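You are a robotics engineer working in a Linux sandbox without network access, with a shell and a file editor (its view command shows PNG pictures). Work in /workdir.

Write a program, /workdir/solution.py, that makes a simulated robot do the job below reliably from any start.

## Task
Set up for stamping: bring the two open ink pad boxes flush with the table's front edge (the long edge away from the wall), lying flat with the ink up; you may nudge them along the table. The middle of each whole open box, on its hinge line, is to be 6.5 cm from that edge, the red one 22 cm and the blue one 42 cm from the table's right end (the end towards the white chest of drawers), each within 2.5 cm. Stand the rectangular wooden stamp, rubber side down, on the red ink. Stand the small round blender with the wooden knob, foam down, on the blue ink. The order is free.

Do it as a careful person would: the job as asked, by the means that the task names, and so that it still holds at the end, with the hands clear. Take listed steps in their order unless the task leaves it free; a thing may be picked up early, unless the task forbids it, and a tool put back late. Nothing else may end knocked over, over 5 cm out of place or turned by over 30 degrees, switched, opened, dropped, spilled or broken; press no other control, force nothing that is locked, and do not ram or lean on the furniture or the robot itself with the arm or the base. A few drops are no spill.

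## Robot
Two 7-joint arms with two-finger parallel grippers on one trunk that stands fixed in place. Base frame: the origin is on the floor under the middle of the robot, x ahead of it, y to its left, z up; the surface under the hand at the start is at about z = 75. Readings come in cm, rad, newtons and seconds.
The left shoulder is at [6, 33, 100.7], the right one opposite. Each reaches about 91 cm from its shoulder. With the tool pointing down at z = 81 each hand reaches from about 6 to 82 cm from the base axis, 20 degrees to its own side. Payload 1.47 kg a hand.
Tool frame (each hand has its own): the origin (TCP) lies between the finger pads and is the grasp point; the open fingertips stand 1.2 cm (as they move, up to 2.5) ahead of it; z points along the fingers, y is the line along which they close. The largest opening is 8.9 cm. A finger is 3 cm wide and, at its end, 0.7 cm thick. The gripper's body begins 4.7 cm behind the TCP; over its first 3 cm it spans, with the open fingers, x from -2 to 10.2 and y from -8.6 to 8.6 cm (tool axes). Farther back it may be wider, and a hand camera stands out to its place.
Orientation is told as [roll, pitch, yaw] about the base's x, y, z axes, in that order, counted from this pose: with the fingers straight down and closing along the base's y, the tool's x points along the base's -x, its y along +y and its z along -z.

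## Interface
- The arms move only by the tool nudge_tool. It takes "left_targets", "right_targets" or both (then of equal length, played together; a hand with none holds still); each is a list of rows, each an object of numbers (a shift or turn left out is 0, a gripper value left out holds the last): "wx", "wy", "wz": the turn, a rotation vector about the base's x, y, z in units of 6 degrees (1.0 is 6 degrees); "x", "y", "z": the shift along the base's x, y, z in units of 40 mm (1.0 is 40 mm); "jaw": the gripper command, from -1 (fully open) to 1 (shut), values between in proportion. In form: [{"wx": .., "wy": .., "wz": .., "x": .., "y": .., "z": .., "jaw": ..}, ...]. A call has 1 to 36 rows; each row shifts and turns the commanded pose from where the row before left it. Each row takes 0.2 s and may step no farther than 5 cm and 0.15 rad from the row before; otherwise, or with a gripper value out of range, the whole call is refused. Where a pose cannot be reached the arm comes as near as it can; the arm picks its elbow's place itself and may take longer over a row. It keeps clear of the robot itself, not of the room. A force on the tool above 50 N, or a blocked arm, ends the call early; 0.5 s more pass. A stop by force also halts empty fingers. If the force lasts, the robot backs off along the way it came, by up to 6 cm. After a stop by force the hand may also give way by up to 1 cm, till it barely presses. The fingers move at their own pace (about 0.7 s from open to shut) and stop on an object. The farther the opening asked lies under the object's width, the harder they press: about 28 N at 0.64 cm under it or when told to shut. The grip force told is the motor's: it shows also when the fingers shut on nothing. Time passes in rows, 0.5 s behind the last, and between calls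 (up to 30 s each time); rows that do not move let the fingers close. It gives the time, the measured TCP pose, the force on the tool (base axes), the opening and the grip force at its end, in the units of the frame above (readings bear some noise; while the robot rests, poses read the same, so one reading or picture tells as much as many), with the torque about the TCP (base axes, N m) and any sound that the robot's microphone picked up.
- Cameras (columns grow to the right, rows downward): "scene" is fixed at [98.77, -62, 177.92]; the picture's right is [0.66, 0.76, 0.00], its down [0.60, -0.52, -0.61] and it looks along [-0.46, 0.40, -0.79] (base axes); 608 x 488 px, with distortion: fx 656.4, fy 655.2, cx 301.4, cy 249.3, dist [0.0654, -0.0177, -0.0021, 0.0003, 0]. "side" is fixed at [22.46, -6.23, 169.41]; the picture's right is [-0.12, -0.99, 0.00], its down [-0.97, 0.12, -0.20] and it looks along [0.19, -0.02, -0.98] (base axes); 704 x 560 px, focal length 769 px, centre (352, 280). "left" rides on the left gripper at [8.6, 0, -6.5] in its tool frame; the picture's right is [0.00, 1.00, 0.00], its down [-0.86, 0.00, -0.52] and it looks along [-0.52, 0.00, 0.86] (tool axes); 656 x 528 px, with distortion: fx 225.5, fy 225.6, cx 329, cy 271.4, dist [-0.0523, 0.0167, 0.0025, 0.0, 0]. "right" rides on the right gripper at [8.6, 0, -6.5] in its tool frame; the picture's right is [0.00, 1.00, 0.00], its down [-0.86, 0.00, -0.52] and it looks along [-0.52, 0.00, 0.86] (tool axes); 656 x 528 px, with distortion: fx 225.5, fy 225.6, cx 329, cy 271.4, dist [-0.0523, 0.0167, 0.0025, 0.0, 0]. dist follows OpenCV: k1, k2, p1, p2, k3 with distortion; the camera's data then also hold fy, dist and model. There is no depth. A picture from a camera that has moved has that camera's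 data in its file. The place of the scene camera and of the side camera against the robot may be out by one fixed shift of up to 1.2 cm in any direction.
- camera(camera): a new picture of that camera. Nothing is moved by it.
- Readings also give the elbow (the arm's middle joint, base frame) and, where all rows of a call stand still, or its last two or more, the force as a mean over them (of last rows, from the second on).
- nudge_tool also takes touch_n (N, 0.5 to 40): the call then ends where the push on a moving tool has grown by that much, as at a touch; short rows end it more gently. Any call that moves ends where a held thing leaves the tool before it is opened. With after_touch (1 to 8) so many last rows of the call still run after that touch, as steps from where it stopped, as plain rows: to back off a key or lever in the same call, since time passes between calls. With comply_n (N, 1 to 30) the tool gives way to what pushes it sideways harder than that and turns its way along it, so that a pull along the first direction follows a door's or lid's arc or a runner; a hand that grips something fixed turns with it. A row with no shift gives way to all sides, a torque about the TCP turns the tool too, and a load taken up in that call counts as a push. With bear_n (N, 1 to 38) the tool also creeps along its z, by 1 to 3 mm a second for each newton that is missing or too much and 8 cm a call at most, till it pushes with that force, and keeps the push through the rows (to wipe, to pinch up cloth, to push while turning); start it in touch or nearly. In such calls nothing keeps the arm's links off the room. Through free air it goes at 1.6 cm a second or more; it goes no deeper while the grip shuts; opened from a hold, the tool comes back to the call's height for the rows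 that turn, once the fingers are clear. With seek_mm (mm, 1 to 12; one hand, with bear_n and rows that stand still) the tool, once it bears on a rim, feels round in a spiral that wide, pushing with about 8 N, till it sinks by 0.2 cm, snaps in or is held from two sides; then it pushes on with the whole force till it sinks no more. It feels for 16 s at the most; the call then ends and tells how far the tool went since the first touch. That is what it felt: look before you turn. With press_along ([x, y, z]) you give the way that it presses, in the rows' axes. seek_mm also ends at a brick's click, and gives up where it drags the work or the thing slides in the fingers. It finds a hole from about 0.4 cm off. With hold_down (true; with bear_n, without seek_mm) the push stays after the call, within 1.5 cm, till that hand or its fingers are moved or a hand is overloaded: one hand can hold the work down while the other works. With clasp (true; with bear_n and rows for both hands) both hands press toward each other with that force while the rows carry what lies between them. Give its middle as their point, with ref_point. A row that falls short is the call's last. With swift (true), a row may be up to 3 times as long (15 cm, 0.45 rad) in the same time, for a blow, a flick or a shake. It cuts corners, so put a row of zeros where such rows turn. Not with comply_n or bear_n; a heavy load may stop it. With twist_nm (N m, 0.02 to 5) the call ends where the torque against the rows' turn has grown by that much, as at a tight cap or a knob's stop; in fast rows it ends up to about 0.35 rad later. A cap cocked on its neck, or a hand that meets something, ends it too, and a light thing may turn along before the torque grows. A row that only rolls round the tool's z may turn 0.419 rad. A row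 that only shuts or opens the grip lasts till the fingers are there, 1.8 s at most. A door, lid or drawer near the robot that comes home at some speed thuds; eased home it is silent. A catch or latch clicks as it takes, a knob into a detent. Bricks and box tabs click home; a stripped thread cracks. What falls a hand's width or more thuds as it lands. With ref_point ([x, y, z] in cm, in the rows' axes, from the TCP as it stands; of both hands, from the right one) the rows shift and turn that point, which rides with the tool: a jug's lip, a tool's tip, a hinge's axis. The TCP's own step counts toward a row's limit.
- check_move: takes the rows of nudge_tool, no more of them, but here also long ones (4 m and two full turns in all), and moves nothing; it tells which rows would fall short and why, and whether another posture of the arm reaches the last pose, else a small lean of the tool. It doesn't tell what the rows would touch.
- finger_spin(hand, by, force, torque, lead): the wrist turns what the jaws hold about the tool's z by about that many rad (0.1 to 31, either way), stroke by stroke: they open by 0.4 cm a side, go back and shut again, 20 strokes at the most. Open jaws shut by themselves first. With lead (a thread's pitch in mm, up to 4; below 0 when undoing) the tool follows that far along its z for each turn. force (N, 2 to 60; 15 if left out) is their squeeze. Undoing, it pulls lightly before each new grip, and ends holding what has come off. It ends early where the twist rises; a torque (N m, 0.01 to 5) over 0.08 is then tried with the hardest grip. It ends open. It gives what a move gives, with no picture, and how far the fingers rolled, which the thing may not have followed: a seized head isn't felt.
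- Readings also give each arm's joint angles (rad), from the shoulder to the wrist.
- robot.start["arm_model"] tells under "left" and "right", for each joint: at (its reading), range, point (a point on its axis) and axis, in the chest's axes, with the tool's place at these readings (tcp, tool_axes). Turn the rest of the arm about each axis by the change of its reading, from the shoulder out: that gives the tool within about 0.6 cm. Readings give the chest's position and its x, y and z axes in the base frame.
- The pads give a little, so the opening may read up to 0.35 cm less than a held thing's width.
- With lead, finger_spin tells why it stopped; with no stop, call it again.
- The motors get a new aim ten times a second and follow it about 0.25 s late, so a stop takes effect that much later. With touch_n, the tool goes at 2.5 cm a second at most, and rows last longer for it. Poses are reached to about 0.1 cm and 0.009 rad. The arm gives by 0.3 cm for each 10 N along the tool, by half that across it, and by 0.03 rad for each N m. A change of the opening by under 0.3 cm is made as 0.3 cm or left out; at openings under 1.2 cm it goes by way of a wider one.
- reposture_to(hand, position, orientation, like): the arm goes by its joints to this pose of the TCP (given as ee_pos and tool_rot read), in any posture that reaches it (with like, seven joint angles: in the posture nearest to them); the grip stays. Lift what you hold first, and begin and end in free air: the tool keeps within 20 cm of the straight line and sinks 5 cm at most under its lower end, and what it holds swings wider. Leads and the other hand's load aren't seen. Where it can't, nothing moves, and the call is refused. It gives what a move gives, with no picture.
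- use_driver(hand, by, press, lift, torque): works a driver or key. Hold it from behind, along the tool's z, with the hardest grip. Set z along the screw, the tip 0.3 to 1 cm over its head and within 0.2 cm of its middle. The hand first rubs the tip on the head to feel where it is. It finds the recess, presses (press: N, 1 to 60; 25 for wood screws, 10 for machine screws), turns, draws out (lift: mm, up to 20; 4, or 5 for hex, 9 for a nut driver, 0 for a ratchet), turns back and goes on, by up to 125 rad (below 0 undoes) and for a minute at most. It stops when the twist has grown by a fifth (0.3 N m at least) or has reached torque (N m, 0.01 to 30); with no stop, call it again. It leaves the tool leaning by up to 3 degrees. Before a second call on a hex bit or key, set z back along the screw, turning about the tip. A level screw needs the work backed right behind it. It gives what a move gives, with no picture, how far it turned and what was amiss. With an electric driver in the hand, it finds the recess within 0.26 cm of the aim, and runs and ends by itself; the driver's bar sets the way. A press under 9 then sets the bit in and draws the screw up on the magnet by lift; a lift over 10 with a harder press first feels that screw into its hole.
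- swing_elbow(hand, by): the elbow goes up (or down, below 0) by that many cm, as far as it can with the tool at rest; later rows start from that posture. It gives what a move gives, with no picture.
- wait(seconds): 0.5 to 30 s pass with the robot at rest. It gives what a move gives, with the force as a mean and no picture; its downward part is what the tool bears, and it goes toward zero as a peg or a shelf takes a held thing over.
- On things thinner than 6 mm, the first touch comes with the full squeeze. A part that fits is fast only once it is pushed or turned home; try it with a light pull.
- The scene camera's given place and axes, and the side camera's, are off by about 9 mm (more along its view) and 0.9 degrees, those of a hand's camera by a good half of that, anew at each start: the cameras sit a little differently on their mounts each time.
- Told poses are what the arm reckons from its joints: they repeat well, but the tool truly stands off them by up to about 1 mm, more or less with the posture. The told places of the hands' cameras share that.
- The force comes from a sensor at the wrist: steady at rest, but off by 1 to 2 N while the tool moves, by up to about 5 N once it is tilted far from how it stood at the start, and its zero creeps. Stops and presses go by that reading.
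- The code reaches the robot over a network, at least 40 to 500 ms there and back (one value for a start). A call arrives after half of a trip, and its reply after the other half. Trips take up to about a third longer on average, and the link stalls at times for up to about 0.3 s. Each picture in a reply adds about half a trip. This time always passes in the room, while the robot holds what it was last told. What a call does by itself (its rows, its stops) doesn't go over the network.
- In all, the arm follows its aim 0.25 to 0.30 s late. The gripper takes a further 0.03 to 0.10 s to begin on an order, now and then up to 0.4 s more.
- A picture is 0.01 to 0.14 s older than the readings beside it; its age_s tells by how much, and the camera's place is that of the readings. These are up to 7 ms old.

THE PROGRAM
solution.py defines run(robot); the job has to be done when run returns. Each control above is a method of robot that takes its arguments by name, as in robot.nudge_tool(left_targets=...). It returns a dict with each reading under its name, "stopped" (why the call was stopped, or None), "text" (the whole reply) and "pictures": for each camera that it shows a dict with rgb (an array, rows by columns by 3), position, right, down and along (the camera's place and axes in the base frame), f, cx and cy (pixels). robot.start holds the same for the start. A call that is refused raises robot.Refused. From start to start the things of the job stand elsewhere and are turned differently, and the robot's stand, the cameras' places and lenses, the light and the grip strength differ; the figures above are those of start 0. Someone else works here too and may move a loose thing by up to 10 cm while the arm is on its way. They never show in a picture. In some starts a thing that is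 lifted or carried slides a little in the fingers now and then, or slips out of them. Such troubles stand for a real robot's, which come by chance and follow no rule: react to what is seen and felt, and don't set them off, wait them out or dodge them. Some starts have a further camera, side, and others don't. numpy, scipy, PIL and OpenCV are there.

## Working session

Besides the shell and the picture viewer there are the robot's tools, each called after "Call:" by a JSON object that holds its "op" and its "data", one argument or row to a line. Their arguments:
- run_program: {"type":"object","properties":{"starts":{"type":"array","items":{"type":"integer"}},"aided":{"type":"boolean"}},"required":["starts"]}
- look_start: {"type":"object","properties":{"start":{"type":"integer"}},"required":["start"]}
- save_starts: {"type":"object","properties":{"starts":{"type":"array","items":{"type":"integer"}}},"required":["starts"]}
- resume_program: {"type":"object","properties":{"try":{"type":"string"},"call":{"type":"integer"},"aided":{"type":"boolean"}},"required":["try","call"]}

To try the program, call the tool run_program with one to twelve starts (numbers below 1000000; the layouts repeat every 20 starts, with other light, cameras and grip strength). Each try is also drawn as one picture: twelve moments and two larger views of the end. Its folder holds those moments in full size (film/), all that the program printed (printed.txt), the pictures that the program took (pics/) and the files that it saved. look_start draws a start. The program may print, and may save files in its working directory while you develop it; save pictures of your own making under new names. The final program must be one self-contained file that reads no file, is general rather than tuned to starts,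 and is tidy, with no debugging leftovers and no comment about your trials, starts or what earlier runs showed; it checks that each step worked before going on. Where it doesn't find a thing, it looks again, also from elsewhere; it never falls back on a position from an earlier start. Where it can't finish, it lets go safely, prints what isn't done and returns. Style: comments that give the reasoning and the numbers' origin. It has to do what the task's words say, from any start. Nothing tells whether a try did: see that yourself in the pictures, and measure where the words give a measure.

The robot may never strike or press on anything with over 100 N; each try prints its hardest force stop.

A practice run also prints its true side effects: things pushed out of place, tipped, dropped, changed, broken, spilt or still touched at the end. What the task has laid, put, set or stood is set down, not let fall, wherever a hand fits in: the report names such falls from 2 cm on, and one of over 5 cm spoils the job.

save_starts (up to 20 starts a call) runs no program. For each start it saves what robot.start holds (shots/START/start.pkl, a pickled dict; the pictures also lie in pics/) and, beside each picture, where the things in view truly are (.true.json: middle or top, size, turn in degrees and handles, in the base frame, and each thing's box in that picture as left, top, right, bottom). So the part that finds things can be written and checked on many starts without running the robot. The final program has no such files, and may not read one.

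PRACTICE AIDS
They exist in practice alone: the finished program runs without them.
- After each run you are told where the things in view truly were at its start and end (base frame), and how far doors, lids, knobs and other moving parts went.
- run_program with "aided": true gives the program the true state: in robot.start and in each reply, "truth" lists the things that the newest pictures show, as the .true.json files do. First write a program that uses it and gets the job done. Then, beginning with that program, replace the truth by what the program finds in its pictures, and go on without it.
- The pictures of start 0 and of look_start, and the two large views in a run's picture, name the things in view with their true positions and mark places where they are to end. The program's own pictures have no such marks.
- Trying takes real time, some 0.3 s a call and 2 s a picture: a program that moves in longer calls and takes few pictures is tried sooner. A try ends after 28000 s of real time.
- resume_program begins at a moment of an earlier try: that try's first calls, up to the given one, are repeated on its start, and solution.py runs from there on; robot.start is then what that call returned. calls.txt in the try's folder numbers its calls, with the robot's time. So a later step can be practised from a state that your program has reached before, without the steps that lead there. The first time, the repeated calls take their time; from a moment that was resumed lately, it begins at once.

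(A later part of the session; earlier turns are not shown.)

Call:
{"op": "run_program", "data": {
  "starts": [100,101,102,103,104,105,106,107,108,109,110,111]
}}

```text
start 100: the program ran to its end; ended at 200 s after 101 calls; force stops 0; side effects: none; picture: runs/012_start100/film.png
truly, at the start (base frame, cm): ink pad middle [57.4, -1.6, 75.8], turned -90.0 degrees; right end of the table top [50.0, -10.0, 75.0], turned -90.0 degrees; ink pad middle [55.0, -19.3, 75.8], turned -90.0 degrees; wooden block stamp middle [58.2, -37.9, 76.2], turned 84.0 degrees; ink red top [51.4, -19.3, 76.4], turned -90.0 degrees; foam ink blender middle [38.7, 12.0, 78.0], turned 127.0 degrees; ink blue top [53.8, -1.6, 76.4], turned -90.0 degrees; punched card dot middle [68.8, -38.4, 75.0], turned 70.0 degrees; punched card dot middle [69.8, -35.0, 75.0], turned -50.0 degrees; punched card dot middle [70.4, -30.8, 75.0], turned 30.0 degrees; white gift tag middle [71.0, -23.5, 75.0], turned -90.0 degrees
truly, at the end (base frame, cm): ink pad middle [44.0, -1.4, 75.8], turned -90.0 degrees; right end of the table top [50.0, -10.0, 75.0], turned -90.0 degrees; ink pad middle [44.1, -21.2, 75.8], turned -90.0 degrees; wooden block stamp middle [40.6, -21.0, 77.6], turned 90.0 degrees; ink red top [40.5, -21.2, 76.4], turned -90.0 degrees; foam ink blender middle [40.5, -1.4, 79.4], turned 127.0 degrees; ink blue top [40.4, -1.3, 76.4], turned -90.0 degrees; tea-stained ribbon middle [64.9, 45.0, 75.1], its own corners [[64.4, 82.4, 75.2], [64.5, 7.8, 75.0], [65.8, 7.8, 75.2], [65.8, 82.4, 75.3]], 100% lying open; punched card dot middle [68.8, -38.4, 75.0], turned 70.0 degrees; punched card dot middle [67.5, -32.5, 75.0], turned -90.0 degrees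; punched card dot middle [69.8, -35.0, 75.0], turned -50.0 degrees; punched card dot middle [70.4, -30.8, 75.0], turned 30.0 degrees
Done.

start 101: the program ran to its end; ended at 264 s after 115 calls; force stops 0; side effects: none; picture: runs/012_start101/film.png
truly, at the start (base frame, cm): ink pad middle [57.1, -1.2, 75.8], turned -90.0 degrees; right end of the table top [50.0, -10.0, 75.0], turned -90.0 degrees; ink pad middle [55.0, -16.8, 75.8], turned -90.0 degrees; wooden block stamp middle [52.3, -36.5, 76.2], turned 34.0 degrees; ink red top [51.4, -16.8, 76.4], turned -90.0 degrees; foam ink blender middle [45.6, 16.0, 78.0], turned 66.0 degrees; ink blue top [53.5, -1.2, 76.4], turned -90.0 degrees; punched card dot middle [65.0, -34.0, 75.0], turned 110.0 degrees; punched card dot middle [66.2, -36.2, 75.0], turned -10.0 degrees; punched card dot middle [67.5, -32.5, 75.0], turned -90.0 degrees; punched card dot middle [68.8, -38.4, 75.0], turned 70.0 degrees; punched card dot middle [69.8, -35.0, 75.0], turned -50.0 degrees; punched card dot middle [70.4, -30.8, 75.0], turned 30.0 degrees; white gift tag middle [71.0, -23.5, 75.0], turned -90.0 degrees; bone folder middle [74.0, 2.5, 75.3], turned -6.0 degrees; cream gift tag middle [71.0, -14.5, 75.0], turned -90.0 degrees
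truly, at the end (base frame, cm): ink pad middle [44.3, -1.0, 75.8], turned -90.0 degrees; right end of the table top [50.0, -10.0, 75.0], turned -90.0 degrees; ink pad middle [44.1, -20.8, 75.8], turned -90.0 degrees; wooden block stamp middle [40.5, -20.8, 77.6], turned 90.0 degrees; ink red top [40.5, -20.8, 76.4], turned -90.0 degrees; foam ink blender middle [41.0, -0.9, 79.4], turned 66.0 degrees; ink blue top [40.7, -1.0, 76.4], turned -90.0 degrees; tea-stained ribbon middle [64.9, 45.0, 75.1], its own corners [[64.5, 82.4, 75.2], [64.5, 7.8, 75.0], [65.8, 7.8, 75.2], [65.8, 82.3, 75.3]], 100% lying open; punched card dot middle [65.0, -34.0, 75.0], turned 110.0 degrees; punched card dot middle [66.2, -36.2, 75.0], turned -10.0 degrees; punched card dot middle [68.8, -38.4, 75.0], turned 70.0 degrees; punched card dot middle [67.5, -32.5, 75.0], turned -90.0 degrees; punched card dot middle [69.8, -35.0, 75.0], turned -50.0 degrees; punched card dot middle [70.4, -30.8, 75.0], turned 30.0 degrees
Trying again: the right hand  9 (right hand): the held thing left the tool.
Done.

start 102: the program ran to its end; ended at 186 s after 95 calls; force stops 0; side effects: none; picture: runs/012_start102/film.png
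truly, at the start (base frame, cm): ink pad middle [59.3, 0.0, 75.8], turned -90.0 degrees; right end of the table top [55.0, -10.0, 75.0], turned -90.0 degrees; ink pad middle [60.0, -15.0, 75.8], turned -90.0 degrees; wooden block stamp middle [63.1, -25.1, 76.2], turned 80.0 degrees; ink red top [56.4, -15.0, 76.4], turned -90.0 degrees; foam ink blender middle [45.4, 20.1, 78.0], turned -43.0 degrees; ink blue top [55.7, 0.0, 76.4], turned -90.0 degrees
truly, at the end (base frame, cm): ink pad middle [48.9, -1.3, 75.8], turned -90.0 degrees; right end of the table top [55.0, -10.0, 75.0], turned -90.0 degrees; ink pad middle [49.0, -21.0, 75.8], turned -90.0 degrees; wooden block stamp middle [45.3, -20.8, 77.6], turned 91.0 degrees; ink red top [45.4, -21.0, 76.4], turned -90.0 degrees; foam ink blender middle [45.2, -1.4, 79.4], turned -43.0 degrees; ink blue top [45.3, -1.3, 76.4], turned -90.0 degrees; tea-stained ribbon middle [69.9, 45.0, 75.1], its own corners [[69.5, 82.4, 75.2], [69.5, 7.8, 75.0], [70.8, 7.8, 75.2], [70.8, 82.3, 75.3]], 100% lying open; punched card dot middle [70.0, -34.0, 75.0], turned 110.0 degrees; punched card dot middle [72.5, -32.5, 75.0], turned -90.0 degrees; punched card dot middle [73.8, -38.4, 75.0], turned 70.0 degrees; punched card dot middle [74.8, -35.0, 75.0], turned -50.0 degrees
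Done.

start 103: the program ran to its end; ended at 178 s after 93 calls; force stops 0; side effects: none; picture: runs/012_start103/film.png
truly, at the start (base frame, cm): ink pad middle [58.7, 5.8, 75.8], turned -90.0 degrees; right end of the table top [55.0, -5.0, 75.0], turned -90.0 degrees; ink pad middle [60.8, -13.3, 75.8], turned -90.0 degrees; wooden block stamp middle [55.5, -35.6, 76.2], turned -106.0 degrees; ink red top [57.2, -13.3, 76.4], turned -90.0 degrees; foam ink blender middle [53.5, 18.4, 78.0], turned 4.0 degrees; ink blue top [55.1, 5.8, 76.4], turned -90.0 degrees; white gift tag middle [76.0, -18.5, 75.0], turned -90.0 degrees; bone folder middle [79.0, 7.5, 75.3], turned -6.0 degrees; kraft gift tag middle [76.0, -0.5, 75.0], turned -90.0 degrees
truly, at the end (base frame, cm): ink pad middle [49.1, 3.7, 75.8], turned -90.0 degrees; right end of the table top [55.0, -5.0, 75.0], turned -90.0 degrees; ink pad middle [48.9, -15.9, 75.8], turned -90.0 degrees; wooden block stamp middle [45.2, -15.4, 77.6], turned -91.0 degrees; ink red top [45.3, -15.8, 76.4], turned -90.0 degrees; foam ink blender middle [45.5, 3.6, 79.4], turned 4.0 degrees; ink blue top [45.5, 3.7, 76.4], turned -90.0 degrees; tea-stained ribbon middle [69.9, 50.0, 75.1], its own corners [[69.5, 87.4, 75.2], [69.5, 12.8, 75.0], [70.8, 12.8, 75.2], [70.8, 87.3, 75.3]], 100% lying open; punched card dot middle [70.0, -29.0, 75.0], turned 110.0 degrees; punched card dot middle [71.2, -31.2, 75.0], turned -10.0 degrees; punched card dot middle [72.5, -27.5, 75.0], turned -90.0 degrees
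Done.

start 104: the program ran to its end; ended at 199 s after 93 calls; force stops 0; side effects: none; picture: runs/012_start104/film.png
truly, at the start (base frame, cm): ink pad middle [67.8, -0.9, 75.8], turned -90.0 degrees; right end of the table top [60.0, -10.0, 75.0], turned -90.0 degrees; ink pad middle [65.4, -19.9, 75.8], turned -90.0 degrees; wooden block stamp middle [60.7, -31.9, 76.2], turned 17.0 degrees; ink red top [61.8, -19.9, 76.4], turned -90.0 degrees; foam ink blender middle [55.3, 13.8, 78.0], turned 177.0 degrees; ink blue top [64.2, -0.9, 76.4], turned -90.0 degrees; punched card dot middle [76.2, -36.2, 75.0], turned -10.0 degrees; punched card dot middle [79.8, -35.0, 75.0], turned -50.0 degrees; punched card dot middle [80.4, -30.8, 75.0], turned 30.0 degrees; white gift tag middle [81.0, -23.5, 75.0], turned -90.0 degrees
truly, at the end (base frame, cm): ink pad middle [54.1, -1.0, 75.8], turned -90.0 degrees; right end of the table top [60.0, -10.0, 75.0], turned -90.0 degrees; ink pad middle [53.9, -20.9, 75.8], turned -90.0 degrees; wooden block stamp middle [50.4, -20.7, 77.6], turned 89.0 degrees; ink red top [50.3, -20.9, 76.4], turned -90.0 degrees; foam ink blender middle [50.5, -0.9, 79.4], turned 176.0 degrees; ink blue top [50.5, -0.9, 76.4], turned -90.0 degrees; tea-stained ribbon middle [74.9, 45.0, 75.1], its own corners [[74.5, 82.4, 75.2], [74.5, 7.8, 75.0], [75.8, 7.8, 75.2], [75.8, 82.3, 75.3]], 100% lying open; punched card dot middle [75.0, -34.0, 75.0], turned 110.0 degrees
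Done.

start 105: the program ran to its end; ended at 192 s after 94 calls; force stops 0; side effects: none; picture: runs/012_start105/film.png
truly, at the start (base frame, cm): ink pad middle [59.7, 7.9, 75.8], turned -90.0 degrees; right end of the table top [55.0, -5.0, 75.0], turned -90.0 degrees; ink pad middle [60.2, -12.5, 75.8], turned -90.0 degrees; wooden block stamp middle [55.0, -27.3, 76.2], turned 89.0 degrees; ink red top [56.6, -12.5, 76.4], turned -90.0 degrees; foam ink blender middle [54.5, 17.3, 78.0], turned -159.0 degrees; ink blue top [56.1, 7.9, 76.4], turned -90.0 degrees; white gift tag middle [76.0, -18.5, 75.0], turned -90.0 degrees; cream gift tag middle [76.0, -9.5, 75.0], turned -90.0 degrees; kraft gift tag middle [76.0, -0.5, 75.0], turned -90.0 degrees
truly, at the end (base frame, cm): ink pad middle [49.1, 3.9, 75.8], turned -90.0 degrees; right end of the table top [55.0, -5.0, 75.0], turned -90.0 degrees; ink pad middle [49.1, -16.1, 75.8], turned -90.0 degrees; wooden block stamp middle [45.5, -15.9, 77.6], turned 90.0 degrees; ink red top [45.5, -16.1, 76.4], turned -90.0 degrees; foam ink blender middle [45.5, 3.9, 79.4], turned -160.0 degrees; ink blue top [45.5, 3.9, 76.4], turned -90.0 degrees; tea-stained ribbon middle [69.9, 50.0, 75.1], its own corners [[69.5, 87.4, 75.2], [69.5, 12.8, 75.0], [70.8, 12.8, 75.2], [70.8, 87.3, 75.3]], 100% lying open; punched card dot middle [70.0, -29.0, 75.0], turned 110.0 degrees; punched card dot middle [71.2, -31.2, 75.0], turned -10.0 degrees; punched card dot middle [72.5, -27.5, 75.0], turned -90.0 degrees
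Done.

start 106: the program ran to its end; ended at 184 s after 93 calls; force stops 0; side effects: none; picture: runs/012_start106/film.png
truly, at the start (base frame, cm): ink pad middle [61.1, -2.3, 75.8], turned -90.0 degrees; right end of the table top [55.0, -10.0, 75.0], turned -90.0 degrees; ink pad middle [60.6, -20.2, 75.8], turned -90.0 degrees; wooden block stamp middle [60.9, -33.6, 76.2], turned -16.0 degrees; ink red top [57.0, -20.2, 76.4], turned -90.0 degrees; foam ink blender middle [56.3, 13.5, 78.0], turned 13.0 degrees; ink blue top [57.5, -2.3, 76.4], turned -90.0 degrees; bone folder middle [79.0, 2.5, 75.3], turned -6.0 degrees; kraft gift tag middle [76.0, -5.5, 75.0], turned -90.0 degrees; punched card dot middle [70.0, -34.0, 75.0], turned 110.0 degrees
truly, at the end (base frame, cm): ink pad middle [49.0, -1.3, 75.8], turned -90.0 degrees; right end of the table top [55.0, -10.0, 75.0], turned -90.0 degrees; ink pad middle [48.9, -21.2, 75.8], turned -90.0 degrees; wooden block stamp middle [45.5, -21.4, 77.6], turned -90.0 degrees; ink red top [45.3, -21.2, 76.4], turned -90.0 degrees; foam ink blender middle [45.4, -1.5, 79.4], turned 13.0 degrees; ink blue top [45.4, -1.3, 76.4], turned -90.0 degrees; tea-stained ribbon middle [69.9, 45.0, 75.1], its own corners [[69.5, 82.4, 75.2], [69.5, 7.8, 75.0], [70.8, 7.8, 75.2], [70.8, 82.3, 75.3]], 100% lying open; punched card dot middle [70.0, -34.0, 75.0], turned 110.0 degrees; punched card dot middle [71.2, -36.2, 75.0], turned -10.0 degrees; punched card dot middle [72.5, -32.5, 75.0], turned -90.0 degrees; punched card dot middle [73.8, -38.4, 75.0], turned 70.0 degrees; punched card dot middle [74.8, -35.0, 75.0], turned -50.0 degrees
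Done.

start 107: the program ran to its end; ended at 186 s after 93 calls; force stops 0; side effects: none; picture: runs/012_start107/film.png
truly, at the start (base frame, cm): ink pad middle [53.3, 2.5, 75.8], turned -90.0 degrees; right end of the table top [50.0, -5.0, 75.0], turned -90.0 degrees; ink pad middle [53.4, -13.3, 75.8], turned -90.0 degrees; wooden block stamp middle [55.1, -25.2, 76.2], turned 24.0 degrees; ink red top [49.8, -13.3, 76.4], turned -90.0 degrees; foam ink blender middle [61.5, 19.0, 78.0], turned -2.0 degrees; ink blue top [49.7, 2.5, 76.4], turned -90.0 degrees; white gift tag middle [71.0, -18.5, 75.0], turned -90.0 degrees; cream gift tag middle [71.0, -9.5, 75.0], turned -90.0 degrees; kraft gift tag middle [71.0, -0.5, 75.0], turned -90.0 degrees
truly, at the end (base frame, cm): ink pad middle [44.2, 4.0, 75.8], turned -90.0 degrees; right end of the table top [50.0, -5.0, 75.0], turned -90.0 degrees; ink pad middle [44.1, -16.1, 75.8], turned -90.0 degrees; wooden block stamp middle [40.6, -16.1, 77.6], turned 90.0 degrees; ink red top [40.5, -16.1, 76.4], turned -90.0 degrees; foam ink blender middle [40.7, 4.0, 79.4], turned -7.0 degrees; ink blue top [40.6, 4.1, 76.4], turned -90.0 degrees; tea-stained ribbon middle [64.9, 50.0, 75.1], its own corners [[64.5, 87.4, 75.2], [64.5, 12.8, 75.0], [65.8, 12.8, 75.2], [65.8, 87.3, 75.3]], 100% lying open; punched card dot middle [65.0, -29.0, 75.0], turned 110.0 degrees; punched card dot middle [66.2, -31.2, 75.0], turned -10.0 degrees; punched card dot middle [68.8, -33.4, 75.0], turned 70.0 degrees; punched card dot middle [67.5, -27.5, 75.0], turned -90.0 degrees; punched card dot middle [69.8, -30.0, 75.0], turned -50.0 degrees; punched card dot middle [70.4, -25.8, 75.0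], turned 30.0 degrees
Done.

start 108: the program ran to its end; ended at 218 s after 108 calls; force stops 0; side effects: none; picture: runs/012_start108/film.png
truly, at the start (base frame, cm): ink pad middle [59.7, -0.5, 75.8], turned -90.0 degrees; right end of the table top [55.0, -10.0, 75.0], turned -90.0 degrees; ink pad middle [62.3, -18.9, 75.8], turned -90.0 degrees; wooden block stamp middle [63.1, -32.3, 76.2], turned -157.0 degrees; ink red top [58.7, -18.9, 76.4], turned -90.0 degrees; foam ink blender middle [47.2, 13.5, 78.0], turned -41.0 degrees; ink blue top [56.1, -0.5, 76.4], turned -90.0 degrees; bone folder middle [79.0, 2.5, 75.3], turned -6.0 degrees
truly, at the end (base frame, cm): ink pad middle [49.1, -1.4, 75.8], turned -90.0 degrees; right end of the table top [55.0, -10.0, 75.0], turned -90.0 degrees; ink pad middle [49.1, -21.4, 75.8], turned -89.0 degrees; wooden block stamp middle [45.7, -21.4, 77.6], turned -89.0 degrees; ink red top [45.5, -21.4, 76.4], turned -89.0 degrees; foam ink blender middle [45.5, -1.5, 79.4], turned -32.0 degrees; ink blue top [45.5, -1.4, 76.4], turned -90.0 degrees; tea-stained ribbon middle [69.9, 45.0, 75.1], its own corners [[69.5, 82.4, 75.2], [69.5, 7.8, 75.0], [70.8, 7.8, 75.2], [70.8, 82.3, 75.3]], 100% lying open; punched card dot middle [70.0, -34.0, 75.0], turned 110.0 degrees; punched card dot middle [71.2, -36.2, 75.0], turned -10.0 degrees; punched card dot middle [72.5, -32.5, 75.0], turned -90.0 degrees; punched card dot middle [73.8, -38.4, 75.0], turned 70.0 degrees; punched card dot middle [74.8, -35.0, 75.0], turned -50.0 degrees
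Trying again: the blender has moved.
Done.

start 109: the program ran to its end; ended at 175 s after 93 calls; force stops 0; side effects: none; picture: runs/012_start109/film.png
truly, at the start (base frame, cm): ink pad middle [60.2, 12.2, 75.8], turned -90.0 degrees; right end of the table top [55.0, -5.0, 75.0], turned -90.0 degrees; ink pad middle [56.5, -14.2, 75.8], turned -90.0 degrees; wooden block stamp middle [60.3, -26.1, 76.2], turned -46.0 degrees; ink red top [52.9, -14.2, 76.4], turned -90.0 degrees; foam ink blender middle [46.6, 21.2, 78.0], turned 167.0 degrees; ink blue top [56.6, 12.2, 76.4], turned -90.0 degrees; white gift tag middle [76.0, -18.5, 75.0], turned -90.0 degrees; cream gift tag middle [76.0, -9.5, 75.0], turned -90.0 degrees; kraft gift tag middle [76.0, -0.5, 75.0], turned -90.0 degrees
truly, at the end (base frame, cm): ink pad middle [49.2, 4.0, 75.8], turned -90.0 degrees; right end of the table top [55.0, -5.0, 75.0], turned -90.0 degrees; ink pad middle [49.2, -16.0, 75.8], turned -90.0 degrees; wooden block stamp middle [45.6, -15.8, 77.6], turned -90.0 degrees; ink red top [45.6, -16.0, 76.4], turned -90.0 degrees; foam ink blender middle [45.6, 4.1, 79.4], turned 167.0 degrees; ink blue top [45.6, 4.0, 76.4], turned -90.0 degrees; tea-stained ribbon middle [69.9, 50.0, 75.1], its own corners [[69.5, 87.4, 75.2], [69.5, 12.8, 75.0], [70.8, 12.8, 75.2], [70.8, 87.3, 75.3]], 100% lying open; punched card dot middle [70.0, -29.0, 75.0], turned 110.0 degrees; punched card dot middle [71.2, -31.2, 75.0], turned -10.0 degrees; punched card dot middle [73.8, -33.4, 75.0], turned 70.0 degrees; punched card dot middle [72.5, -27.5, 75.0], turned -90.0 degrees
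Done.

start 110: the program ran to its end; ended at 184 s after 95 calls; force stops 0; side effects: none; picture: runs/012_start110/film.png
truly, at the start (base frame, cm): ink pad middle [63.4, 14.6, 75.8], turned -90.0 degrees; right end of the table top [60.0, -5.0, 75.0], turned -90.0 degrees; ink pad middle [64.7, -14.0, 75.8], turned -90.0 degrees; wooden block stamp middle [66.8, -29.3, 76.2], turned -166.0 degrees; ink red top [61.1, -14.0, 76.4], turned -90.0 degrees; foam ink blender middle [49.3, 24.8, 78.0], turned -32.0 degrees; ink blue top [59.8, 14.6, 76.4], turned -90.0 degrees
truly, at the end (base frame, cm): ink pad middle [54.0, 3.8, 75.8], turned -91.0 degrees; right end of the table top [60.0, -5.0, 75.0], turned -90.0 degrees; ink pad middle [54.1, -16.1, 75.8], turned -90.0 degrees; wooden block stamp middle [50.4, -16.0, 77.6], turned -90.0 degrees; ink red top [50.5, -16.1, 76.4], turned -90.0 degrees; foam ink blender middle [50.4, 3.8, 79.4], turned -33.0 degrees; ink blue top [50.4, 3.9, 76.4], turned -91.0 degrees; tea-stained ribbon middle [74.9, 50.0, 75.1], its own corners [[74.5, 87.4, 75.2], [74.5, 12.8, 75.0], [75.8, 12.8, 75.2], [75.8, 87.3, 75.3]], 100% lying open
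Done.

start 111: the program ran to its end; ended at 182 s after 93 calls; force stops 0; side effects: none; picture: runs/012_start111/film.png
truly, at the start (base frame, cm): ink pad middle [54.1, -2.0, 75.8], turned -90.0 degrees; right end of the table top [50.0, -10.0, 75.0], turned -90.0 degrees; ink pad middle [54.4, -24.5, 75.8], turned -90.0 degrees; wooden block stamp middle [49.2, -39.7, 76.2], turned 93.0 degrees; ink red top [50.8, -24.5, 76.4], turned -90.0 degrees; foam ink blender middle [46.0, 14.5, 78.0], turned 56.0 degrees; ink blue top [50.5, -2.0, 76.4], turned -90.0 degrees; bone folder middle [74.0, 2.5, 75.3], turned -6.0 degrees; kraft gift tag middle [71.0, -5.5, 75.0], turned -90.0 degrees; white gift tag middle [71.0, -23.5, 75.0], turned -90.0 degrees; cream gift tag middle [71.0, -14.5, 75.0], turned -90.0 degrees
truly, at the end (base frame, cm): ink pad middle [44.3, -1.0, 75.8], turned -90.0 degrees; right end of the table top [50.0, -10.0, 75.0], turned -90.0 degrees; ink pad middle [44.2, -21.0, 75.8], turned -90.0 degrees; wooden block stamp middle [40.7, -20.7, 77.6], turned 90.0 degrees; ink red top [40.6, -21.1, 76.4], turned -90.0 degrees; foam ink blender middle [40.7, -1.1, 79.4], turned 57.0 degrees; ink blue top [40.7, -1.0, 76.4], turned -90.0 degrees; tea-stained ribbon middle [64.9, 45.0, 75.1], its own corners [[64.5, 82.4, 75.2], [64.5, 7.8, 75.0], [65.8, 7.8, 75.2], [65.8, 82.3, 75.3]], 100% lying open; punched card dot middle [65.0, -34.0, 75.0], turned 110.0 degrees; punched card dot middle [67.5, -32.5, 75.0], turned -90.0 degrees; punched card dot middle [70.4, -30.8, 75.0], turned 30.0 degrees
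Done.
```

Call:
{"op": "run_program", "data": {
  "starts": [112,113,114,115,116,117,118,119,120,121,122,123]
}}

```text
start 112: the program ran to its end; ended at 215 s after 93 calls; force stops 0; side effects: none; picture: runs/013_start112/film.png
truly, at the start (base frame, cm): ink pad middle [62.6, -1.0, 75.8], turned -90.0 degrees; right end of the table top [55.0, -5.0, 75.0], turned -90.0 degrees; ink pad middle [57.6, -19.2, 75.8], turned -90.0 degrees; wooden block stamp middle [61.4, -33.2, 76.2], turned 108.0 degrees; ink red top [54.0, -19.2, 76.4], turned -90.0 degrees; foam ink blender middle [54.5, 20.6, 78.0], turned 118.0 degrees; ink blue top [59.0, -1.0, 76.4], turned -90.0 degrees; white gift tag middle [76.0, -18.5, 75.0], turned -90.0 degrees; bone folder middle [79.0, 7.5, 75.3], turned -6.0 degrees; kraft gift tag middle [76.0, -0.5, 75.0], turned -90.0 degrees
truly, at the end (base frame, cm): ink pad middle [49.0, 3.8, 75.8], turned -90.0 degrees; right end of the table top [55.0, -5.0, 75.0], turned -90.0 degrees; ink pad middle [49.1, -16.0, 75.8], turned -90.0 degrees; wooden block stamp middle [45.5, -15.8, 77.6], turned 90.0 degrees; ink red top [45.5, -16.0, 76.4], turned -90.0 degrees; foam ink blender middle [45.4, 3.7, 79.4], turned 118.0 degrees; ink blue top [45.4, 3.8, 76.4], turned -90.0 degrees; tea-stained ribbon middle [69.9, 50.0, 75.1], its own corners [[69.5, 87.4, 75.2], [69.5, 12.8, 75.0], [70.8, 12.8, 75.2], [70.8, 87.3, 75.3]], 100% lying open; punched card dot middle [70.0, -29.0, 75.0], turned 110.0 degrees; punched card dot middle [71.2, -31.2, 75.0], turned -10.0 degrees; punched card dot middle [73.8, -33.4, 75.0], turned 70.0 degrees; punched card dot middle [72.5, -27.5, 75.0], turned -90.0 degrees
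Done.

start 113: the program ran to its end; ended at 187 s after 93 calls; force stops 0; side effects: none; picture: runs/013_start113/film.png
truly, at the start (base frame, cm): ink pad middle [59.8, 10.3, 75.8], turned -90.0 degrees; right end of the table top [55.0, 0.0, 75.0], turned -90.0 degrees; ink pad middle [62.2, -11.0, 75.8], turned -90.0 degrees; wooden block stamp middle [55.2, -22.7, 76.2], turned -126.0 degrees; ink red top [58.6, -11.0, 76.4], turned -90.0 degrees; foam ink blender middle [51.7, 23.0, 78.0], turned -9.0 degrees; ink blue top [56.2, 10.3, 76.4], turned -90.0 degrees; punched card dot middle [74.8, -25.0, 75.0], turned -50.0 degrees; punched card dot middle [75.4, -20.8, 75.0], turned 30.0 degrees; white gift tag middle [76.0, -13.5, 75.0], turned -90.0 degrees
truly, at the end (base frame, cm): ink pad middle [49.2, 8.9, 75.8], turned -91.0 degrees; right end of the table top [55.0, 0.0, 75.0], turned -90.0 degrees; ink pad middle [49.0, -11.0, 75.8], turned -90.0 degrees; wooden block stamp middle [45.3, -10.8, 77.6], turned -90.0 degrees; ink red top [45.4, -11.0, 76.4], turned -90.0 degrees; foam ink blender middle [45.6, 8.9, 79.4], turned -9.0 degrees; ink blue top [45.6, 8.9, 76.4], turned -91.0 degrees; tea-stained ribbon middle [69.9, 55.0, 75.1], its own corners [[69.5, 92.4, 75.2], [69.5, 17.8, 75.0], [70.8, 17.8, 75.2], [70.8, 92.3, 75.3]], 100% lying open; punched card dot middle [71.2, -26.2, 75.0], turned -10.0 degrees; punched card dot middle [70.0, -24.0, 75.0], turned 110.0 degrees
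Done.

start 114: the program ran to its end; ended at 208 s after 103 calls; force stops 0; side effects: none; picture: runs/013_start114/film.png
truly, at the start (base frame, cm): ink pad middle [60.7, 2.4, 75.8], turned -90.0 degrees; right end of the table top [55.0, -5.0, 75.0], turned -90.0 degrees; ink pad middle [61.4, -10.6, 75.8], turned -90.0 degrees; wooden block stamp middle [61.0, -20.6, 76.2], turned -24.0 degrees; ink red top [57.8, -10.6, 76.4], turned -90.0 degrees; foam ink blender middle [54.5, 24.3, 78.0], turned -61.0 degrees; ink blue top [57.1, 2.4, 76.4], turned -90.0 degrees
truly, at the end (base frame, cm): ink pad middle [49.0, 3.9, 75.8], turned -90.0 degrees; right end of the table top [55.0, -5.0, 75.0], turned -90.0 degrees; ink pad middle [49.1, -15.9, 75.8], turned -90.0 degrees; wooden block stamp middle [45.7, -16.1, 77.6], turned -89.0 degrees; ink red top [45.5, -15.9, 76.4], turned -90.0 degrees; foam ink blender middle [45.5, 4.0, 79.4], turned -61.0 degrees; ink blue top [45.4, 3.9, 76.4], turned -90.0 degrees; tea-stained ribbon middle [69.9, 50.0, 75.1], its own corners [[69.5, 87.4, 75.2], [69.5, 12.8, 75.0], [70.8, 12.8, 75.2], [70.8, 87.3, 75.3]], 100% lying open; punched card dot middle [70.0, -29.0, 75.0], turned 110.0 degrees; punched card dot middle [71.2, -31.2, 75.0], turned -10.0 degrees; punched card dot middle [73.8, -33.4, 75.0], turned 70.0 degrees; punched card dot middle [72.5, -27.5, 75.0], turned -90.0 degrees
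Trying again: the red box has moved.
Done.

start 115: the program ran to its end; ended at 207 s after 103 calls; force stops 0; side effects: none; picture: runs/013_start115/film.png
truly, at the start (base frame, cm): ink pad middle [55.6, 4.3, 75.8], turned -90.0 degrees; right end of the table top [50.0, -5.0, 75.0], turned -90.0 degrees; ink pad middle [53.4, -10.3, 75.8], turned -90.0 degrees; wooden block stamp middle [50.2, -28.9, 76.2], turned 147.0 degrees; ink red top [49.8, -10.3, 76.4], turned -90.0 degrees; foam ink blender middle [42.6, 17.6, 78.0], turned -105.0 degrees; ink blue top [52.0, 4.3, 76.4], turned -90.0 degrees
truly, at the end (base frame, cm): ink pad middle [44.0, 3.5, 75.8], turned -90.0 degrees; right end of the table top [50.0, -5.0, 75.0], turned -90.0 degrees; ink pad middle [44.1, -16.2, 75.8], turned -90.0 degrees; wooden block stamp middle [40.5, -15.9, 77.6], turned 90.0 degrees; ink red top [40.5, -16.2, 76.4], turned -90.0 degrees; foam ink blender middle [40.4, 3.4, 79.4], turned -105.0 degrees; ink blue top [40.4, 3.5, 76.4], turned -90.0 degrees; tea-stained ribbon middle [64.9, 50.0, 75.1], its own corners [[64.5, 87.4, 75.2], [64.5, 12.8, 75.0], [65.8, 12.8, 75.2], [65.8, 87.3, 75.3]], 100% lying open; punched card dot middle [65.0, -29.0, 75.0], turned 110.0 degrees; punched card dot middle [66.2, -31.2, 75.0], turned -10.0 degrees; punched card dot middle [67.5, -27.5, 75.0], turned -90.0 degrees; punched card dot middle [69.8, -30.0, 75.0], turned -50.0 degrees; punched card dot middle [70.4, -25.8, 75.0], turned 30.0 degrees
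Trying again: the red box has moved.
Done.

start 116: the program ran to its end; ended at 229 s after 109 calls; force stops 0; side effects: none; picture: runs/013_start116/film.png
truly, at the start (base frame, cm): ink pad middle [53.5, -0.1, 75.8], turned -90.0 degrees; right end of the table top [50.0, -10.0, 75.0], turned -90.0 degrees; ink pad middle [54.0, -16.3, 75.8], turned -90.0 degrees; wooden block stamp middle [49.0, -35.0, 76.2], turned -37.0 degrees; ink red top [50.4, -16.3, 76.4], turned -90.0 degrees; foam ink blender middle [42.2, 19.2, 78.0], turned 38.0 degrees; ink blue top [49.9, -0.1, 76.4], turned -90.0 degrees; white gift tag middle [71.0, -23.5, 75.0], turned -90.0 degrees; cream gift tag middle [71.0, -14.5, 75.0], turned -90.0 degrees; punched card dot middle [68.8, -38.4, 75.0], turned 70.0 degrees
truly, at the end (base frame, cm): ink pad middle [44.2, -1.5, 75.8], turned -90.0 degrees; right end of the table top [50.0, -10.0, 75.0], turned -90.0 degrees; ink pad middle [44.0, -21.1, 75.8], turned -90.0 degrees; wooden block stamp middle [40.3, -20.8, 77.6], turned -91.0 degrees; ink red top [40.4, -21.1, 76.4], turned -90.0 degrees; foam ink blender middle [40.7, -1.7, 79.4], turned 38.0 degrees; ink blue top [40.6, -1.5, 76.4], turned -90.0 degrees; tea-stained ribbon middle [64.9, 45.0, 75.1], its own corners [[64.5, 82.4, 75.2], [64.5, 7.8, 75.0], [65.8, 7.8, 75.2], [65.8, 82.3, 75.3]], 100% lying open; punched card dot middle [68.8, -38.4, 75.0], turned 70.0 degrees; punched card dot middle [67.5, -32.5, 75.0], turned -90.0 degrees; punched card dot middle [70.4, -30.8, 75.0], turned 30.0 degrees
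Trying again: the stamp has moved.
Done.

start 117: the program ran to its end; ended at 337 s after 173 calls; force stops 0; side effects: none; picture: runs/013_start117/film.png
truly, at the start (base frame, cm): ink pad middle [55.6, 4.6, 75.8], turned -90.0 degrees; right end of the table top [50.0, -5.0, 75.0], turned -90.0 degrees; ink pad middle [52.5, -14.2, 75.8], turned -90.0 degrees; wooden block stamp middle [52.9, -31.3, 76.2], turned 140.0 degrees; ink red top [48.9, -14.2, 76.4], turned -90.0 degrees; foam ink blender middle [61.3, 23.8, 78.0], turned -91.0 degrees; ink blue top [52.0, 4.6, 76.4], turned -90.0 degrees; white gift tag middle [71.0, -18.5, 75.0], turned -90.0 degrees; cream gift tag middle [71.0, -9.5, 75.0], turned -90.0 degrees; kraft gift tag middle [71.0, -0.5, 75.0], turned -90.0 degrees
truly, at the end (base frame, cm): ink pad middle [44.0, 3.9, 75.8], turned -90.0 degrees; right end of the table top [50.0, -5.0, 75.0], turned -90.0 degrees; ink pad middle [43.8, -16.1, 75.8], turned -90.0 degrees; wooden block stamp middle [40.2, -15.9, 77.6], turned 90.0 degrees; ink red top [40.2, -16.1, 76.4], turned -90.0 degrees; foam ink blender middle [40.4, 3.9, 79.4], turned 156.0 degrees; ink blue top [40.4, 3.9, 76.4], turned -90.0 degrees; tea-stained ribbon middle [64.9, 50.0, 75.1], its own corners [[64.5, 87.4, 75.2], [64.5, 12.8, 75.0], [65.8, 12.8, 75.2], [65.8, 87.3, 75.3]], 100% lying open; punched card dot middle [65.0, -29.0, 75.0], turned 110.0 degrees; punched card dot middle [66.2, -31.2, 75.0], turned -10.0 degrees; punched card dot middle [68.8, -33.4, 75.0], turned 70.0 degrees; punched card dot middle [67.5, -27.5, 75.0], turned -90.0 degrees; punched card dot middle [69.8, -30.0, 75.0], turned -50.0 degrees; punched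 card dot middle [70.4, -25.8, 75.0], turned 30.0 degrees
Trying again: the red box has moved.
Trying again: the blue box has left its place.
Done.

start 118: the program ran to its end; ended at 427 s after 209 calls; force stops 0; side effects: blender tipped; blender on the floor; blender was dropped, not set down; picture: runs/013_start118/film.png
truly, at the start (base frame, cm): ink pad middle [60.9, 2.6, 75.8], turned -90.0 degrees; right end of the table top [55.0, -5.0, 75.0], turned -90.0 degrees; ink pad middle [59.0, -12.3, 75.8], turned -90.0 degrees; wooden block stamp middle [58.1, -29.9, 76.2], turned -125.0 degrees; ink red top [55.4, -12.3, 76.4], turned -90.0 degrees; foam ink blender middle [64.4, 22.9, 78.0], turned -157.0 degrees; ink blue top [57.3, 2.6, 76.4], turned -90.0 degrees
truly, at the end (base frame, cm): ink pad middle [49.1, 3.8, 75.8], turned -90.0 degrees; right end of the table top [55.0, -5.0, 75.0], turned -90.0 degrees; ink pad middle [48.9, -16.0, 75.8], turned -90.0 degrees; wooden block stamp middle [45.3, -15.7, 77.6], turned -89.0 degrees; ink red top [45.3, -16.0, 76.4], turned -90.0 degrees; foam ink blender middle [31.9, 13.0, 1.4], turned 148.0 degrees; ink blue top [45.5, 3.8, 76.4], turned -90.0 degrees; tea-stained ribbon middle [69.9, 50.0, 75.1], its own corners [[69.5, 87.4, 75.2], [69.5, 12.8, 75.0], [70.8, 12.8, 75.2], [70.8, 87.3, 75.3]], 100% lying open; punched card dot middle [70.0, -29.0, 75.0], turned 110.0 degrees; punched card dot middle [71.2, -31.2, 75.0], turned -10.0 degrees; punched card dot middle [73.8, -33.4, 75.0], turned 70.0 degrees; punched card dot middle [72.5, -27.5, 75.0], turned -90.0 degrees
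Trying again: the blue box is not where it was.
Trying again: the blue box has left its place.
Trying again: the left hand  8 (left hand): the held thing left the tool.
Looking from elsewhere: the left hand can't reach [79. -4. 88.].
Trying again: the blender is nowhere to be seen.
Trying again: the blender is nowhere to be seen.
Not done: the blender is not standing on the blue ink.

start 119: the program ran to its end; ended at 187 s after 94 calls; force stops 0; side effects: none; picture: runs/013_start119/film.png
truly, at the start (base frame, cm): ink pad middle [59.3, 11.9, 75.8], turned -90.0 degrees; right end of the table top [55.0, 0.0, 75.0], turned -90.0 degrees; ink pad middle [60.7, -9.6, 75.8], turned -90.0 degrees; wooden block stamp middle [61.8, -28.2, 76.2], turned -126.0 degrees; ink red top [57.1, -9.6, 76.4], turned -90.0 degrees; foam ink blender middle [58.1, 23.5, 78.0], turned -158.0 degrees; ink blue top [55.7, 11.9, 76.4], turned -90.0 degrees; bone folder middle [79.0, 12.5, 75.3], turned -6.0 degrees; kraft gift tag middle [76.0, 4.5, 75.0], turned -90.0 degrees; punched card dot middle [70.0, -24.0, 75.0], turned 110.0 degrees; punched card dot middle [71.2, -26.2, 75.0], turned -10.0 degrees; punched card dot middle [72.5, -22.5, 75.0], turned -90.0 degrees; tea-stained ribbon middle [69.9, 55.0, 75.1], its own corners [[69.5, 92.4, 75.2], [69.5, 17.8, 75.0], [70.8, 17.8, 75.2], [70.8, 92.3, 75.3]], 100% lying open
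truly, at the end (base frame, cm): ink pad middle [49.2, 8.8, 75.8], turned -90.0 degrees; right end of the table top [55.0, 0.0, 75.0], turned -90.0 degrees; ink pad middle [49.1, -11.2, 75.8], turned -90.0 degrees; wooden block stamp middle [45.6, -11.0, 77.6], turned -90.0 degrees; ink red top [45.5, -11.2, 76.4], turned -90.0 degrees; foam ink blender middle [45.7, 8.9, 79.4], turned -158.0 degrees; ink blue top [45.6, 8.8, 76.4], turned -90.0 degrees; tea-stained ribbon middle [69.9, 55.0, 75.1], its own corners [[69.5, 92.4, 75.2], [69.5, 17.8, 75.0], [70.8, 17.8, 75.2], [70.8, 92.3, 75.3]], 100% lying open; punched card dot middle [71.2, -26.2, 75.0], turned -10.0 degrees; punched card dot middle [70.0, -24.0, 75.0], turned 110.0 degrees
Done.

start 120: the program ran to its end; ended at 199 s after 102 calls; force stops 0; side effects: none; picture: runs/013_start120/film.png
truly, at the start (base frame, cm): ink pad middle [57.4, -1.6, 75.8], turned -90.0 degrees; right end of the table top [50.0, -10.0, 75.0], turned -90.0 degrees; ink pad middle [55.0, -19.3, 75.8], turned -90.0 degrees; wooden block stamp middle [58.2, -37.9, 76.2], turned 84.0 degrees; ink red top [51.4, -19.3, 76.4], turned -90.0 degrees; foam ink blender middle [38.7, 12.0, 78.0], turned 127.0 degrees; ink blue top [53.8, -1.6, 76.4], turned -90.0 degrees; kraft gift tag middle [71.0, -5.5, 75.0], turned -90.0 degrees; bone folder middle [74.0, 2.5, 75.3], turned -6.0 degrees; punched card dot middle [66.2, -36.2, 75.0], turned -10.0 degrees; cream gift tag middle [71.0, -14.5, 75.0], turned -90.0 degrees; punched card dot middle [67.5, -32.5, 75.0], turned -90.0 degrees; white gift tag middle [71.0, -23.5, 75.0], turned -90.0 degrees
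truly, at the end (base frame, cm): ink pad middle [44.0, -1.1, 75.8], turned -90.0 degrees; right end of the table top [50.0, -10.0, 75.0], turned -90.0 degrees; ink pad middle [44.2, -21.0, 75.8], turned -90.0 degrees; wooden block stamp middle [40.5, -20.9, 77.6], turned 90.0 degrees; ink red top [40.6, -21.0, 76.4], turned -90.0 degrees; foam ink blender middle [40.4, -1.2, 79.4], turned 127.0 degrees; ink blue top [40.4, -1.1, 76.4], turned -90.0 degrees; tea-stained ribbon middle [64.9, 45.0, 75.1], its own corners [[64.4, 82.4, 75.2], [64.5, 7.8, 75.0], [65.8, 7.8, 75.2], [65.8, 82.4, 75.3]], 100% lying open; punched card dot middle [66.2, -36.2, 75.0], turned -10.0 degrees; punched card dot middle [67.5, -32.5, 75.0], turned -90.0 degrees; punched card dot middle [70.4, -30.8, 75.0], turned 30.0 degrees
Done.

start 121: the program ran to its end; ended at 204 s after 93 calls; force stops 0; side effects: none; picture: runs/013_start121/film.png
truly, at the start (base frame, cm): ink pad middle [57.1, -1.2, 75.8], turned -90.0 degrees; right end of the table top [50.0, -10.0, 75.0], turned -90.0 degrees; ink pad middle [55.0, -16.8, 75.8], turned -90.0 degrees; wooden block stamp middle [52.3, -36.5, 76.2], turned 34.0 degrees; ink red top [51.4, -16.8, 76.4], turned -90.0 degrees; foam ink blender middle [45.6, 16.0, 78.0], turned 66.0 degrees; ink blue top [53.5, -1.2, 76.4], turned -90.0 degrees; bone folder middle [74.0, 2.5, 75.3], turned -6.0 degrees; kraft gift tag middle [71.0, -5.5, 75.0], turned -90.0 degrees
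truly, at the end (base frame, cm): ink pad middle [44.1, -0.9, 75.8], turned -90.0 degrees; right end of the table top [50.0, -10.0, 75.0], turned -90.0 degrees; ink pad middle [44.0, -20.9, 75.8], turned -90.0 degrees; wooden block stamp middle [40.5, -21.0, 77.6], turned 90.0 degrees; ink red top [40.4, -20.9, 76.4], turned -90.0 degrees; foam ink blender middle [40.7, -1.0, 79.4], turned 66.0 degrees; ink blue top [40.5, -0.9, 76.4], turned -90.0 degrees; tea-stained ribbon middle [64.9, 45.0, 75.1], its own corners [[64.5, 82.4, 75.2], [64.5, 7.8, 75.0], [65.8, 7.8, 75.2], [65.8, 82.3, 75.3]], 100% lying open; punched card dot middle [66.2, -36.2, 75.0], turned -10.0 degrees; punched card dot middle [68.8, -38.4, 75.0], turned 70.0 degrees; punched card dot middle [67.5, -32.5, 75.0], turned -90.0 degrees; punched card dot middle [69.8, -35.0, 75.0], turned -50.0 degrees; punched card dot middle [70.4, -30.8, 75.0], turned 30.0 degrees
Done.

start 122: the program ran to its end; ended at 198 s after 105 calls; force stops 0; side effects: none; picture: runs/013_start122/film.png
truly, at the start (base frame, cm): ink pad middle [59.3, 0.0, 75.8], turned -90.0 degrees; right end of the table top [55.0, -10.0, 75.0], turned -90.0 degrees; ink pad middle [60.0, -15.0, 75.8], turned -90.0 degrees; wooden block stamp middle [63.1, -25.1, 76.2], turned 80.0 degrees; ink red top [56.4, -15.0, 76.4], turned -90.0 degrees; foam ink blender middle [45.4, 20.1, 78.0], turned -43.0 degrees; ink blue top [55.7, 0.0, 76.4], turned -90.0 degrees; bone folder middle [79.0, 2.5, 75.3], turned -6.0 degrees; white gift tag middle [76.0, -23.5, 75.0], turned -90.0 degrees; cream gift tag middle [76.0, -14.5, 75.0], turned -90.0 degrees; kraft gift tag middle [76.0, -5.5, 75.0], turned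 -90.0 degrees
truly, at the end (base frame, cm): ink pad middle [49.1, -1.2, 75.8], turned -91.0 degrees; right end of the table top [55.0, -10.0, 75.0], turned -90.0 degrees; ink pad middle [48.9, -21.1, 75.8], turned -90.0 degrees; wooden block stamp middle [45.3, -20.8, 77.6], turned 90.0 degrees; ink red top [45.3, -21.1, 76.4], turned -90.0 degrees; foam ink blender middle [45.5, -1.1, 79.4], turned -43.0 degrees; ink blue top [45.5, -1.1, 76.4], turned -91.0 degrees; tea-stained ribbon middle [69.9, 45.0, 75.1], its own corners [[69.5, 82.4, 75.2], [69.5, 7.8, 75.0], [70.8, 7.8, 75.2], [70.8, 82.3, 75.3]], 100% lying open; punched card dot middle [72.5, -32.5, 75.0], turned -90.0 degrees
Trying again: the blue box has moved.
Done.

start 123: the program ran to its end; ended at 177 s after 93 calls; force stops 0; side effects: none; picture: runs/013_start123/film.png
truly, at the start (base frame, cm): ink pad middle [58.7, 5.8, 75.8], turned -90.0 degrees; right end of the table top [55.0, -5.0, 75.0], turned -90.0 degrees; ink pad middle [60.8, -13.3, 75.8], turned -90.0 degrees; wooden block stamp middle [55.5, -35.6, 76.2], turned -106.0 degrees; ink red top [57.2, -13.3, 76.4], turned -90.0 degrees; foam ink blender middle [53.5, 18.4, 78.0], turned 4.0 degrees; ink blue top [55.1, 5.8, 76.4], turned -90.0 degrees
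truly, at the end (base frame, cm): ink pad middle [49.2, 4.0, 75.8], turned -90.0 degrees; right end of the table top [55.0, -5.0, 75.0], turned -90.0 degrees; ink pad middle [49.1, -16.0, 75.8], turned -90.0 degrees; wooden block stamp middle [45.6, -15.8, 77.6], turned -90.0 degrees; ink red top [45.5, -16.0, 76.4], turned -90.0 degrees; foam ink blender middle [45.6, 4.1, 79.4], turned 3.0 degrees; ink blue top [45.6, 4.0, 76.4], turned -90.0 degrees; tea-stained ribbon middle [69.9, 50.0, 75.1], its own corners [[69.5, 87.4, 75.2], [69.5, 12.8, 75.0], [70.8, 12.8, 75.2], [70.8, 87.3, 75.3]], 100% lying open; punched card dot middle [70.0, -29.0, 75.0], turned 110.0 degrees; punched card dot middle [71.2, -31.2, 75.0], turned -10.0 degrees; punched card dot middle [72.5, -27.5, 75.0], turned -90.0 degrees
Done.
```

```bash
cd /workdir && for s in 118 117; do echo == $s; grep -A70 "STEP ('slide_box', 'blue')" runs/013_start$s/dbg.txt | grep -v 'posture\| -> \[' | sed -E 's/(stamp|red)\[[^]]*\]\/-?[0-9]+ ?//g' | cut -c1-130 | head -$([ $s = 118 ] && echo 52 || echo 44); done
```

```text
== 118
STEP ('slide_box', 'blue')
  view 14 z91 blender[64.34 22.95 75.  ]/0 blue[57.19  2.57 76.4 ]/-0 
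  view 15 z80 
>> Trying again: the blue box is not where it was.
STEP ('search', 'blue')
  view 16 z94 blender[64.35 22.96 75.  ]/0 blue[49.46  1.89 76.4 ]/-8 
STEP ('slide_box', 'blue')
  view 17 z91 blue[49.45  1.92 76.4 ]/-8 
  view 18 z80 blue[49.4   1.89 76.4 ]/-8 
  view 19 z78 blue[49.38  1.92 76.4 ]/-8 
  grip 6.60 -> 7.24 [49.64  1.87 77.65] 1.43
  view 20 z78 blue[45.33  3.83 76.4 ]/-0 
  view 21 z90 blue[45.39  3.77 76.4 ]/-0 
STEP ('stand_on_ink', 'stamp')
  view 22 z91 
  view 23 z81 
  view 24 z78 
  grip 2.40 -> 3.2 [ 57.97 -30.15  77.97] -2.18
  view 25 z81 
  stop right [ 45.26 -16.01  79.4 ] 3.2 stopped in row 24 (right hand): the force on the tool changed by as much as
  view 26 z90 
STEP ('stand_on_ink', 'blender')
  view 27 z91 blender[64.37 22.88 75.  ]/0 
  view 28 z85 blender[64.33 22.87 75.  ]/0 
  view 29 z80 blender[64.31 22.82 75.  ]/0 
  grip 1.55 -> 2.31 [64.4  22.92 79.74] 1.57
  view 30 z83 blue[43.9  -2.78 76.4 ]/8 
>> Trying again: the blue box has left its place.
  stop left [51.07 17.82 80.7 ] 2.45 stopped in row 3 (left hand): the force on the tool changed by as much as w
  stop left [51.08 17.82 80.7 ] 2.45 stopped in row 4 (left hand): the force on the tool changed by as much as w
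  view 31 z90 doubt blender
STEP ('search', 'blender')
  view 32 z94 blue[44.02 -2.76 76.4 ]/9 doubt blender
  examine blender [51.62 19.95] True (array([51.28, 19.22, 76.38]), 99)
STEP ('put_aside', 'blender')
  view 36 z91 blender[50.46 16.34 76.87]/153/lean99 
  view 37 z82 blender[50.35 16.28 76.87]/152/lean99 
  view 38 z78 blender[50.43 16.1  76.87]/154/lean99 
  grip 1.55 -> 2.36 [51.87 20.98 77.71] 4.4
  stop left [54.88 19.5  78.83] 1.51 stopped in row 8 (left hand): the held thing left the tool; the commanded p
>> Trying again: the left hand stopped in row 8 (left hand): the held thing left the tool.
STEP ('search', 'blender')
  view 39 z94 blue[44.04 -2.78 76.4 ]/9 doubt blender
  examine blender [ 45.57 -19.22] False False
  examine blender [50.14 17.65] False False
  view 46 z94 doubt blender
  view 47 z94 blue[43.99 -2.75 76.4 ]/8 doubt blender
>> Looking from elsewhere: the left hand can't reach [79. -4. 88.].
  view 48 z94 blue[43.96 -2.8  76.4 ]/8 doubt blender
  view 49 z94 doubt blender
  view 50 z94 blue[44.03 -2.79 76.4 ]/9 doubt blender
  view 51 z94 doubt blender
== 117
STEP ('slide_box', 'blue')
  view 17 z91 blender[61.3  23.74 75.  ]/0 blue[51.92  4.67 76.4 ]/-0 
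  view 18 z80 blue[51.92  4.67 76.4 ]/-0 
  view 19 z78 blue[51.92  4.68 76.4 ]/-0 
  grip 6.60 -> 7.24 [52.1   4.65 77.67] 1.56
  view 20 z78 blue[40.3   3.96 76.4 ]/-1 
  view 21 z90 blue[40.3   3.93 76.4 ]/-1 
STEP ('stand_on_ink', 'stamp')
  view 22 z91 
  view 23 z81 
  view 24 z78 
  grip 2.40 -> 3.19 [ 52.9  -31.25  77.88] -0.7
  view 25 z81 
  stop right [ 40.16 -15.85  79.28] 3.19 stopped in row 24 (right hand): the force on the tool changed by as much as
  view 26 z90 
STEP ('stand_on_ink', 'blender')
  view 27 z91 blender[61.29 23.83 75.  ]/0 
  view 28 z85 blender[61.28 23.84 75.  ]/0 
  view 29 z80 blender[61.27 23.85 75.  ]/0 
  grip 1.55 -> 2.36 [61.29 23.81 79.77] 1.57
  view 30 z83 blue[38.82 -2.69 76.4 ]/9 
>> Trying again: the blue box has left its place.
  stop left [45.87 19.07 80.78] 2.36 stopped in row 4 (left hand): the force on the tool changed by as much as w
  stop left [45.87 19.07 80.77] 2.36 stopped in row 4 (left hand): the force on the tool changed by as much as w
  view 31 z90 doubt blender
STEP ('search', 'blender')
  view 32 z94 blue[38.76 -2.63 76.4 ]/9 doubt blender
  examine blender [45.71 21.81] True (array([45.54, 21.14, 76.49]), 98)
STEP ('put_aside', 'blender')
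  view 36 z91 blender[45.09 18.15 76.92]/-141/lean98 blue[38.77 -2.53 76.4 ]/9 
  view 37 z82 blender[45.05 18.08 76.92]/-142/lean98 
  view 38 z78 blender[45.05 18.01 76.92]/-142/lean98 
  grip 1.55 -> 2.36 [45.85 22.92 77.9 ] 4.55
  stop left [50.88 18.01 80.36] 2.36 stopped in row 17 (left hand): the force on the tool changed by as much as 
  view 39 z90 doubt blender
STEP ('search', 'blender')
  view 40 z94 blue[38.76 -2.61 76.4 ]/9 doubt blender
  examine blender [51.25 18.07] True (array([51.37, 18.07, 78.05]), 0)
STEP ('slide_box', 'blue')
  view 44 z91 blue[38.83 -2.65 76.4 ]/9 
  view 45 z80 blue[38.84 -2.63 76.4 ]/9 
  view 46 z78 blue[38.81 -2.6  76.4 ]/9 
  grip 6.60 -> 7.24 [39.13 -2.6  77.69] 1.73
  view 47 z78 blue[40.34  3.96 76.4 ]/0 
```

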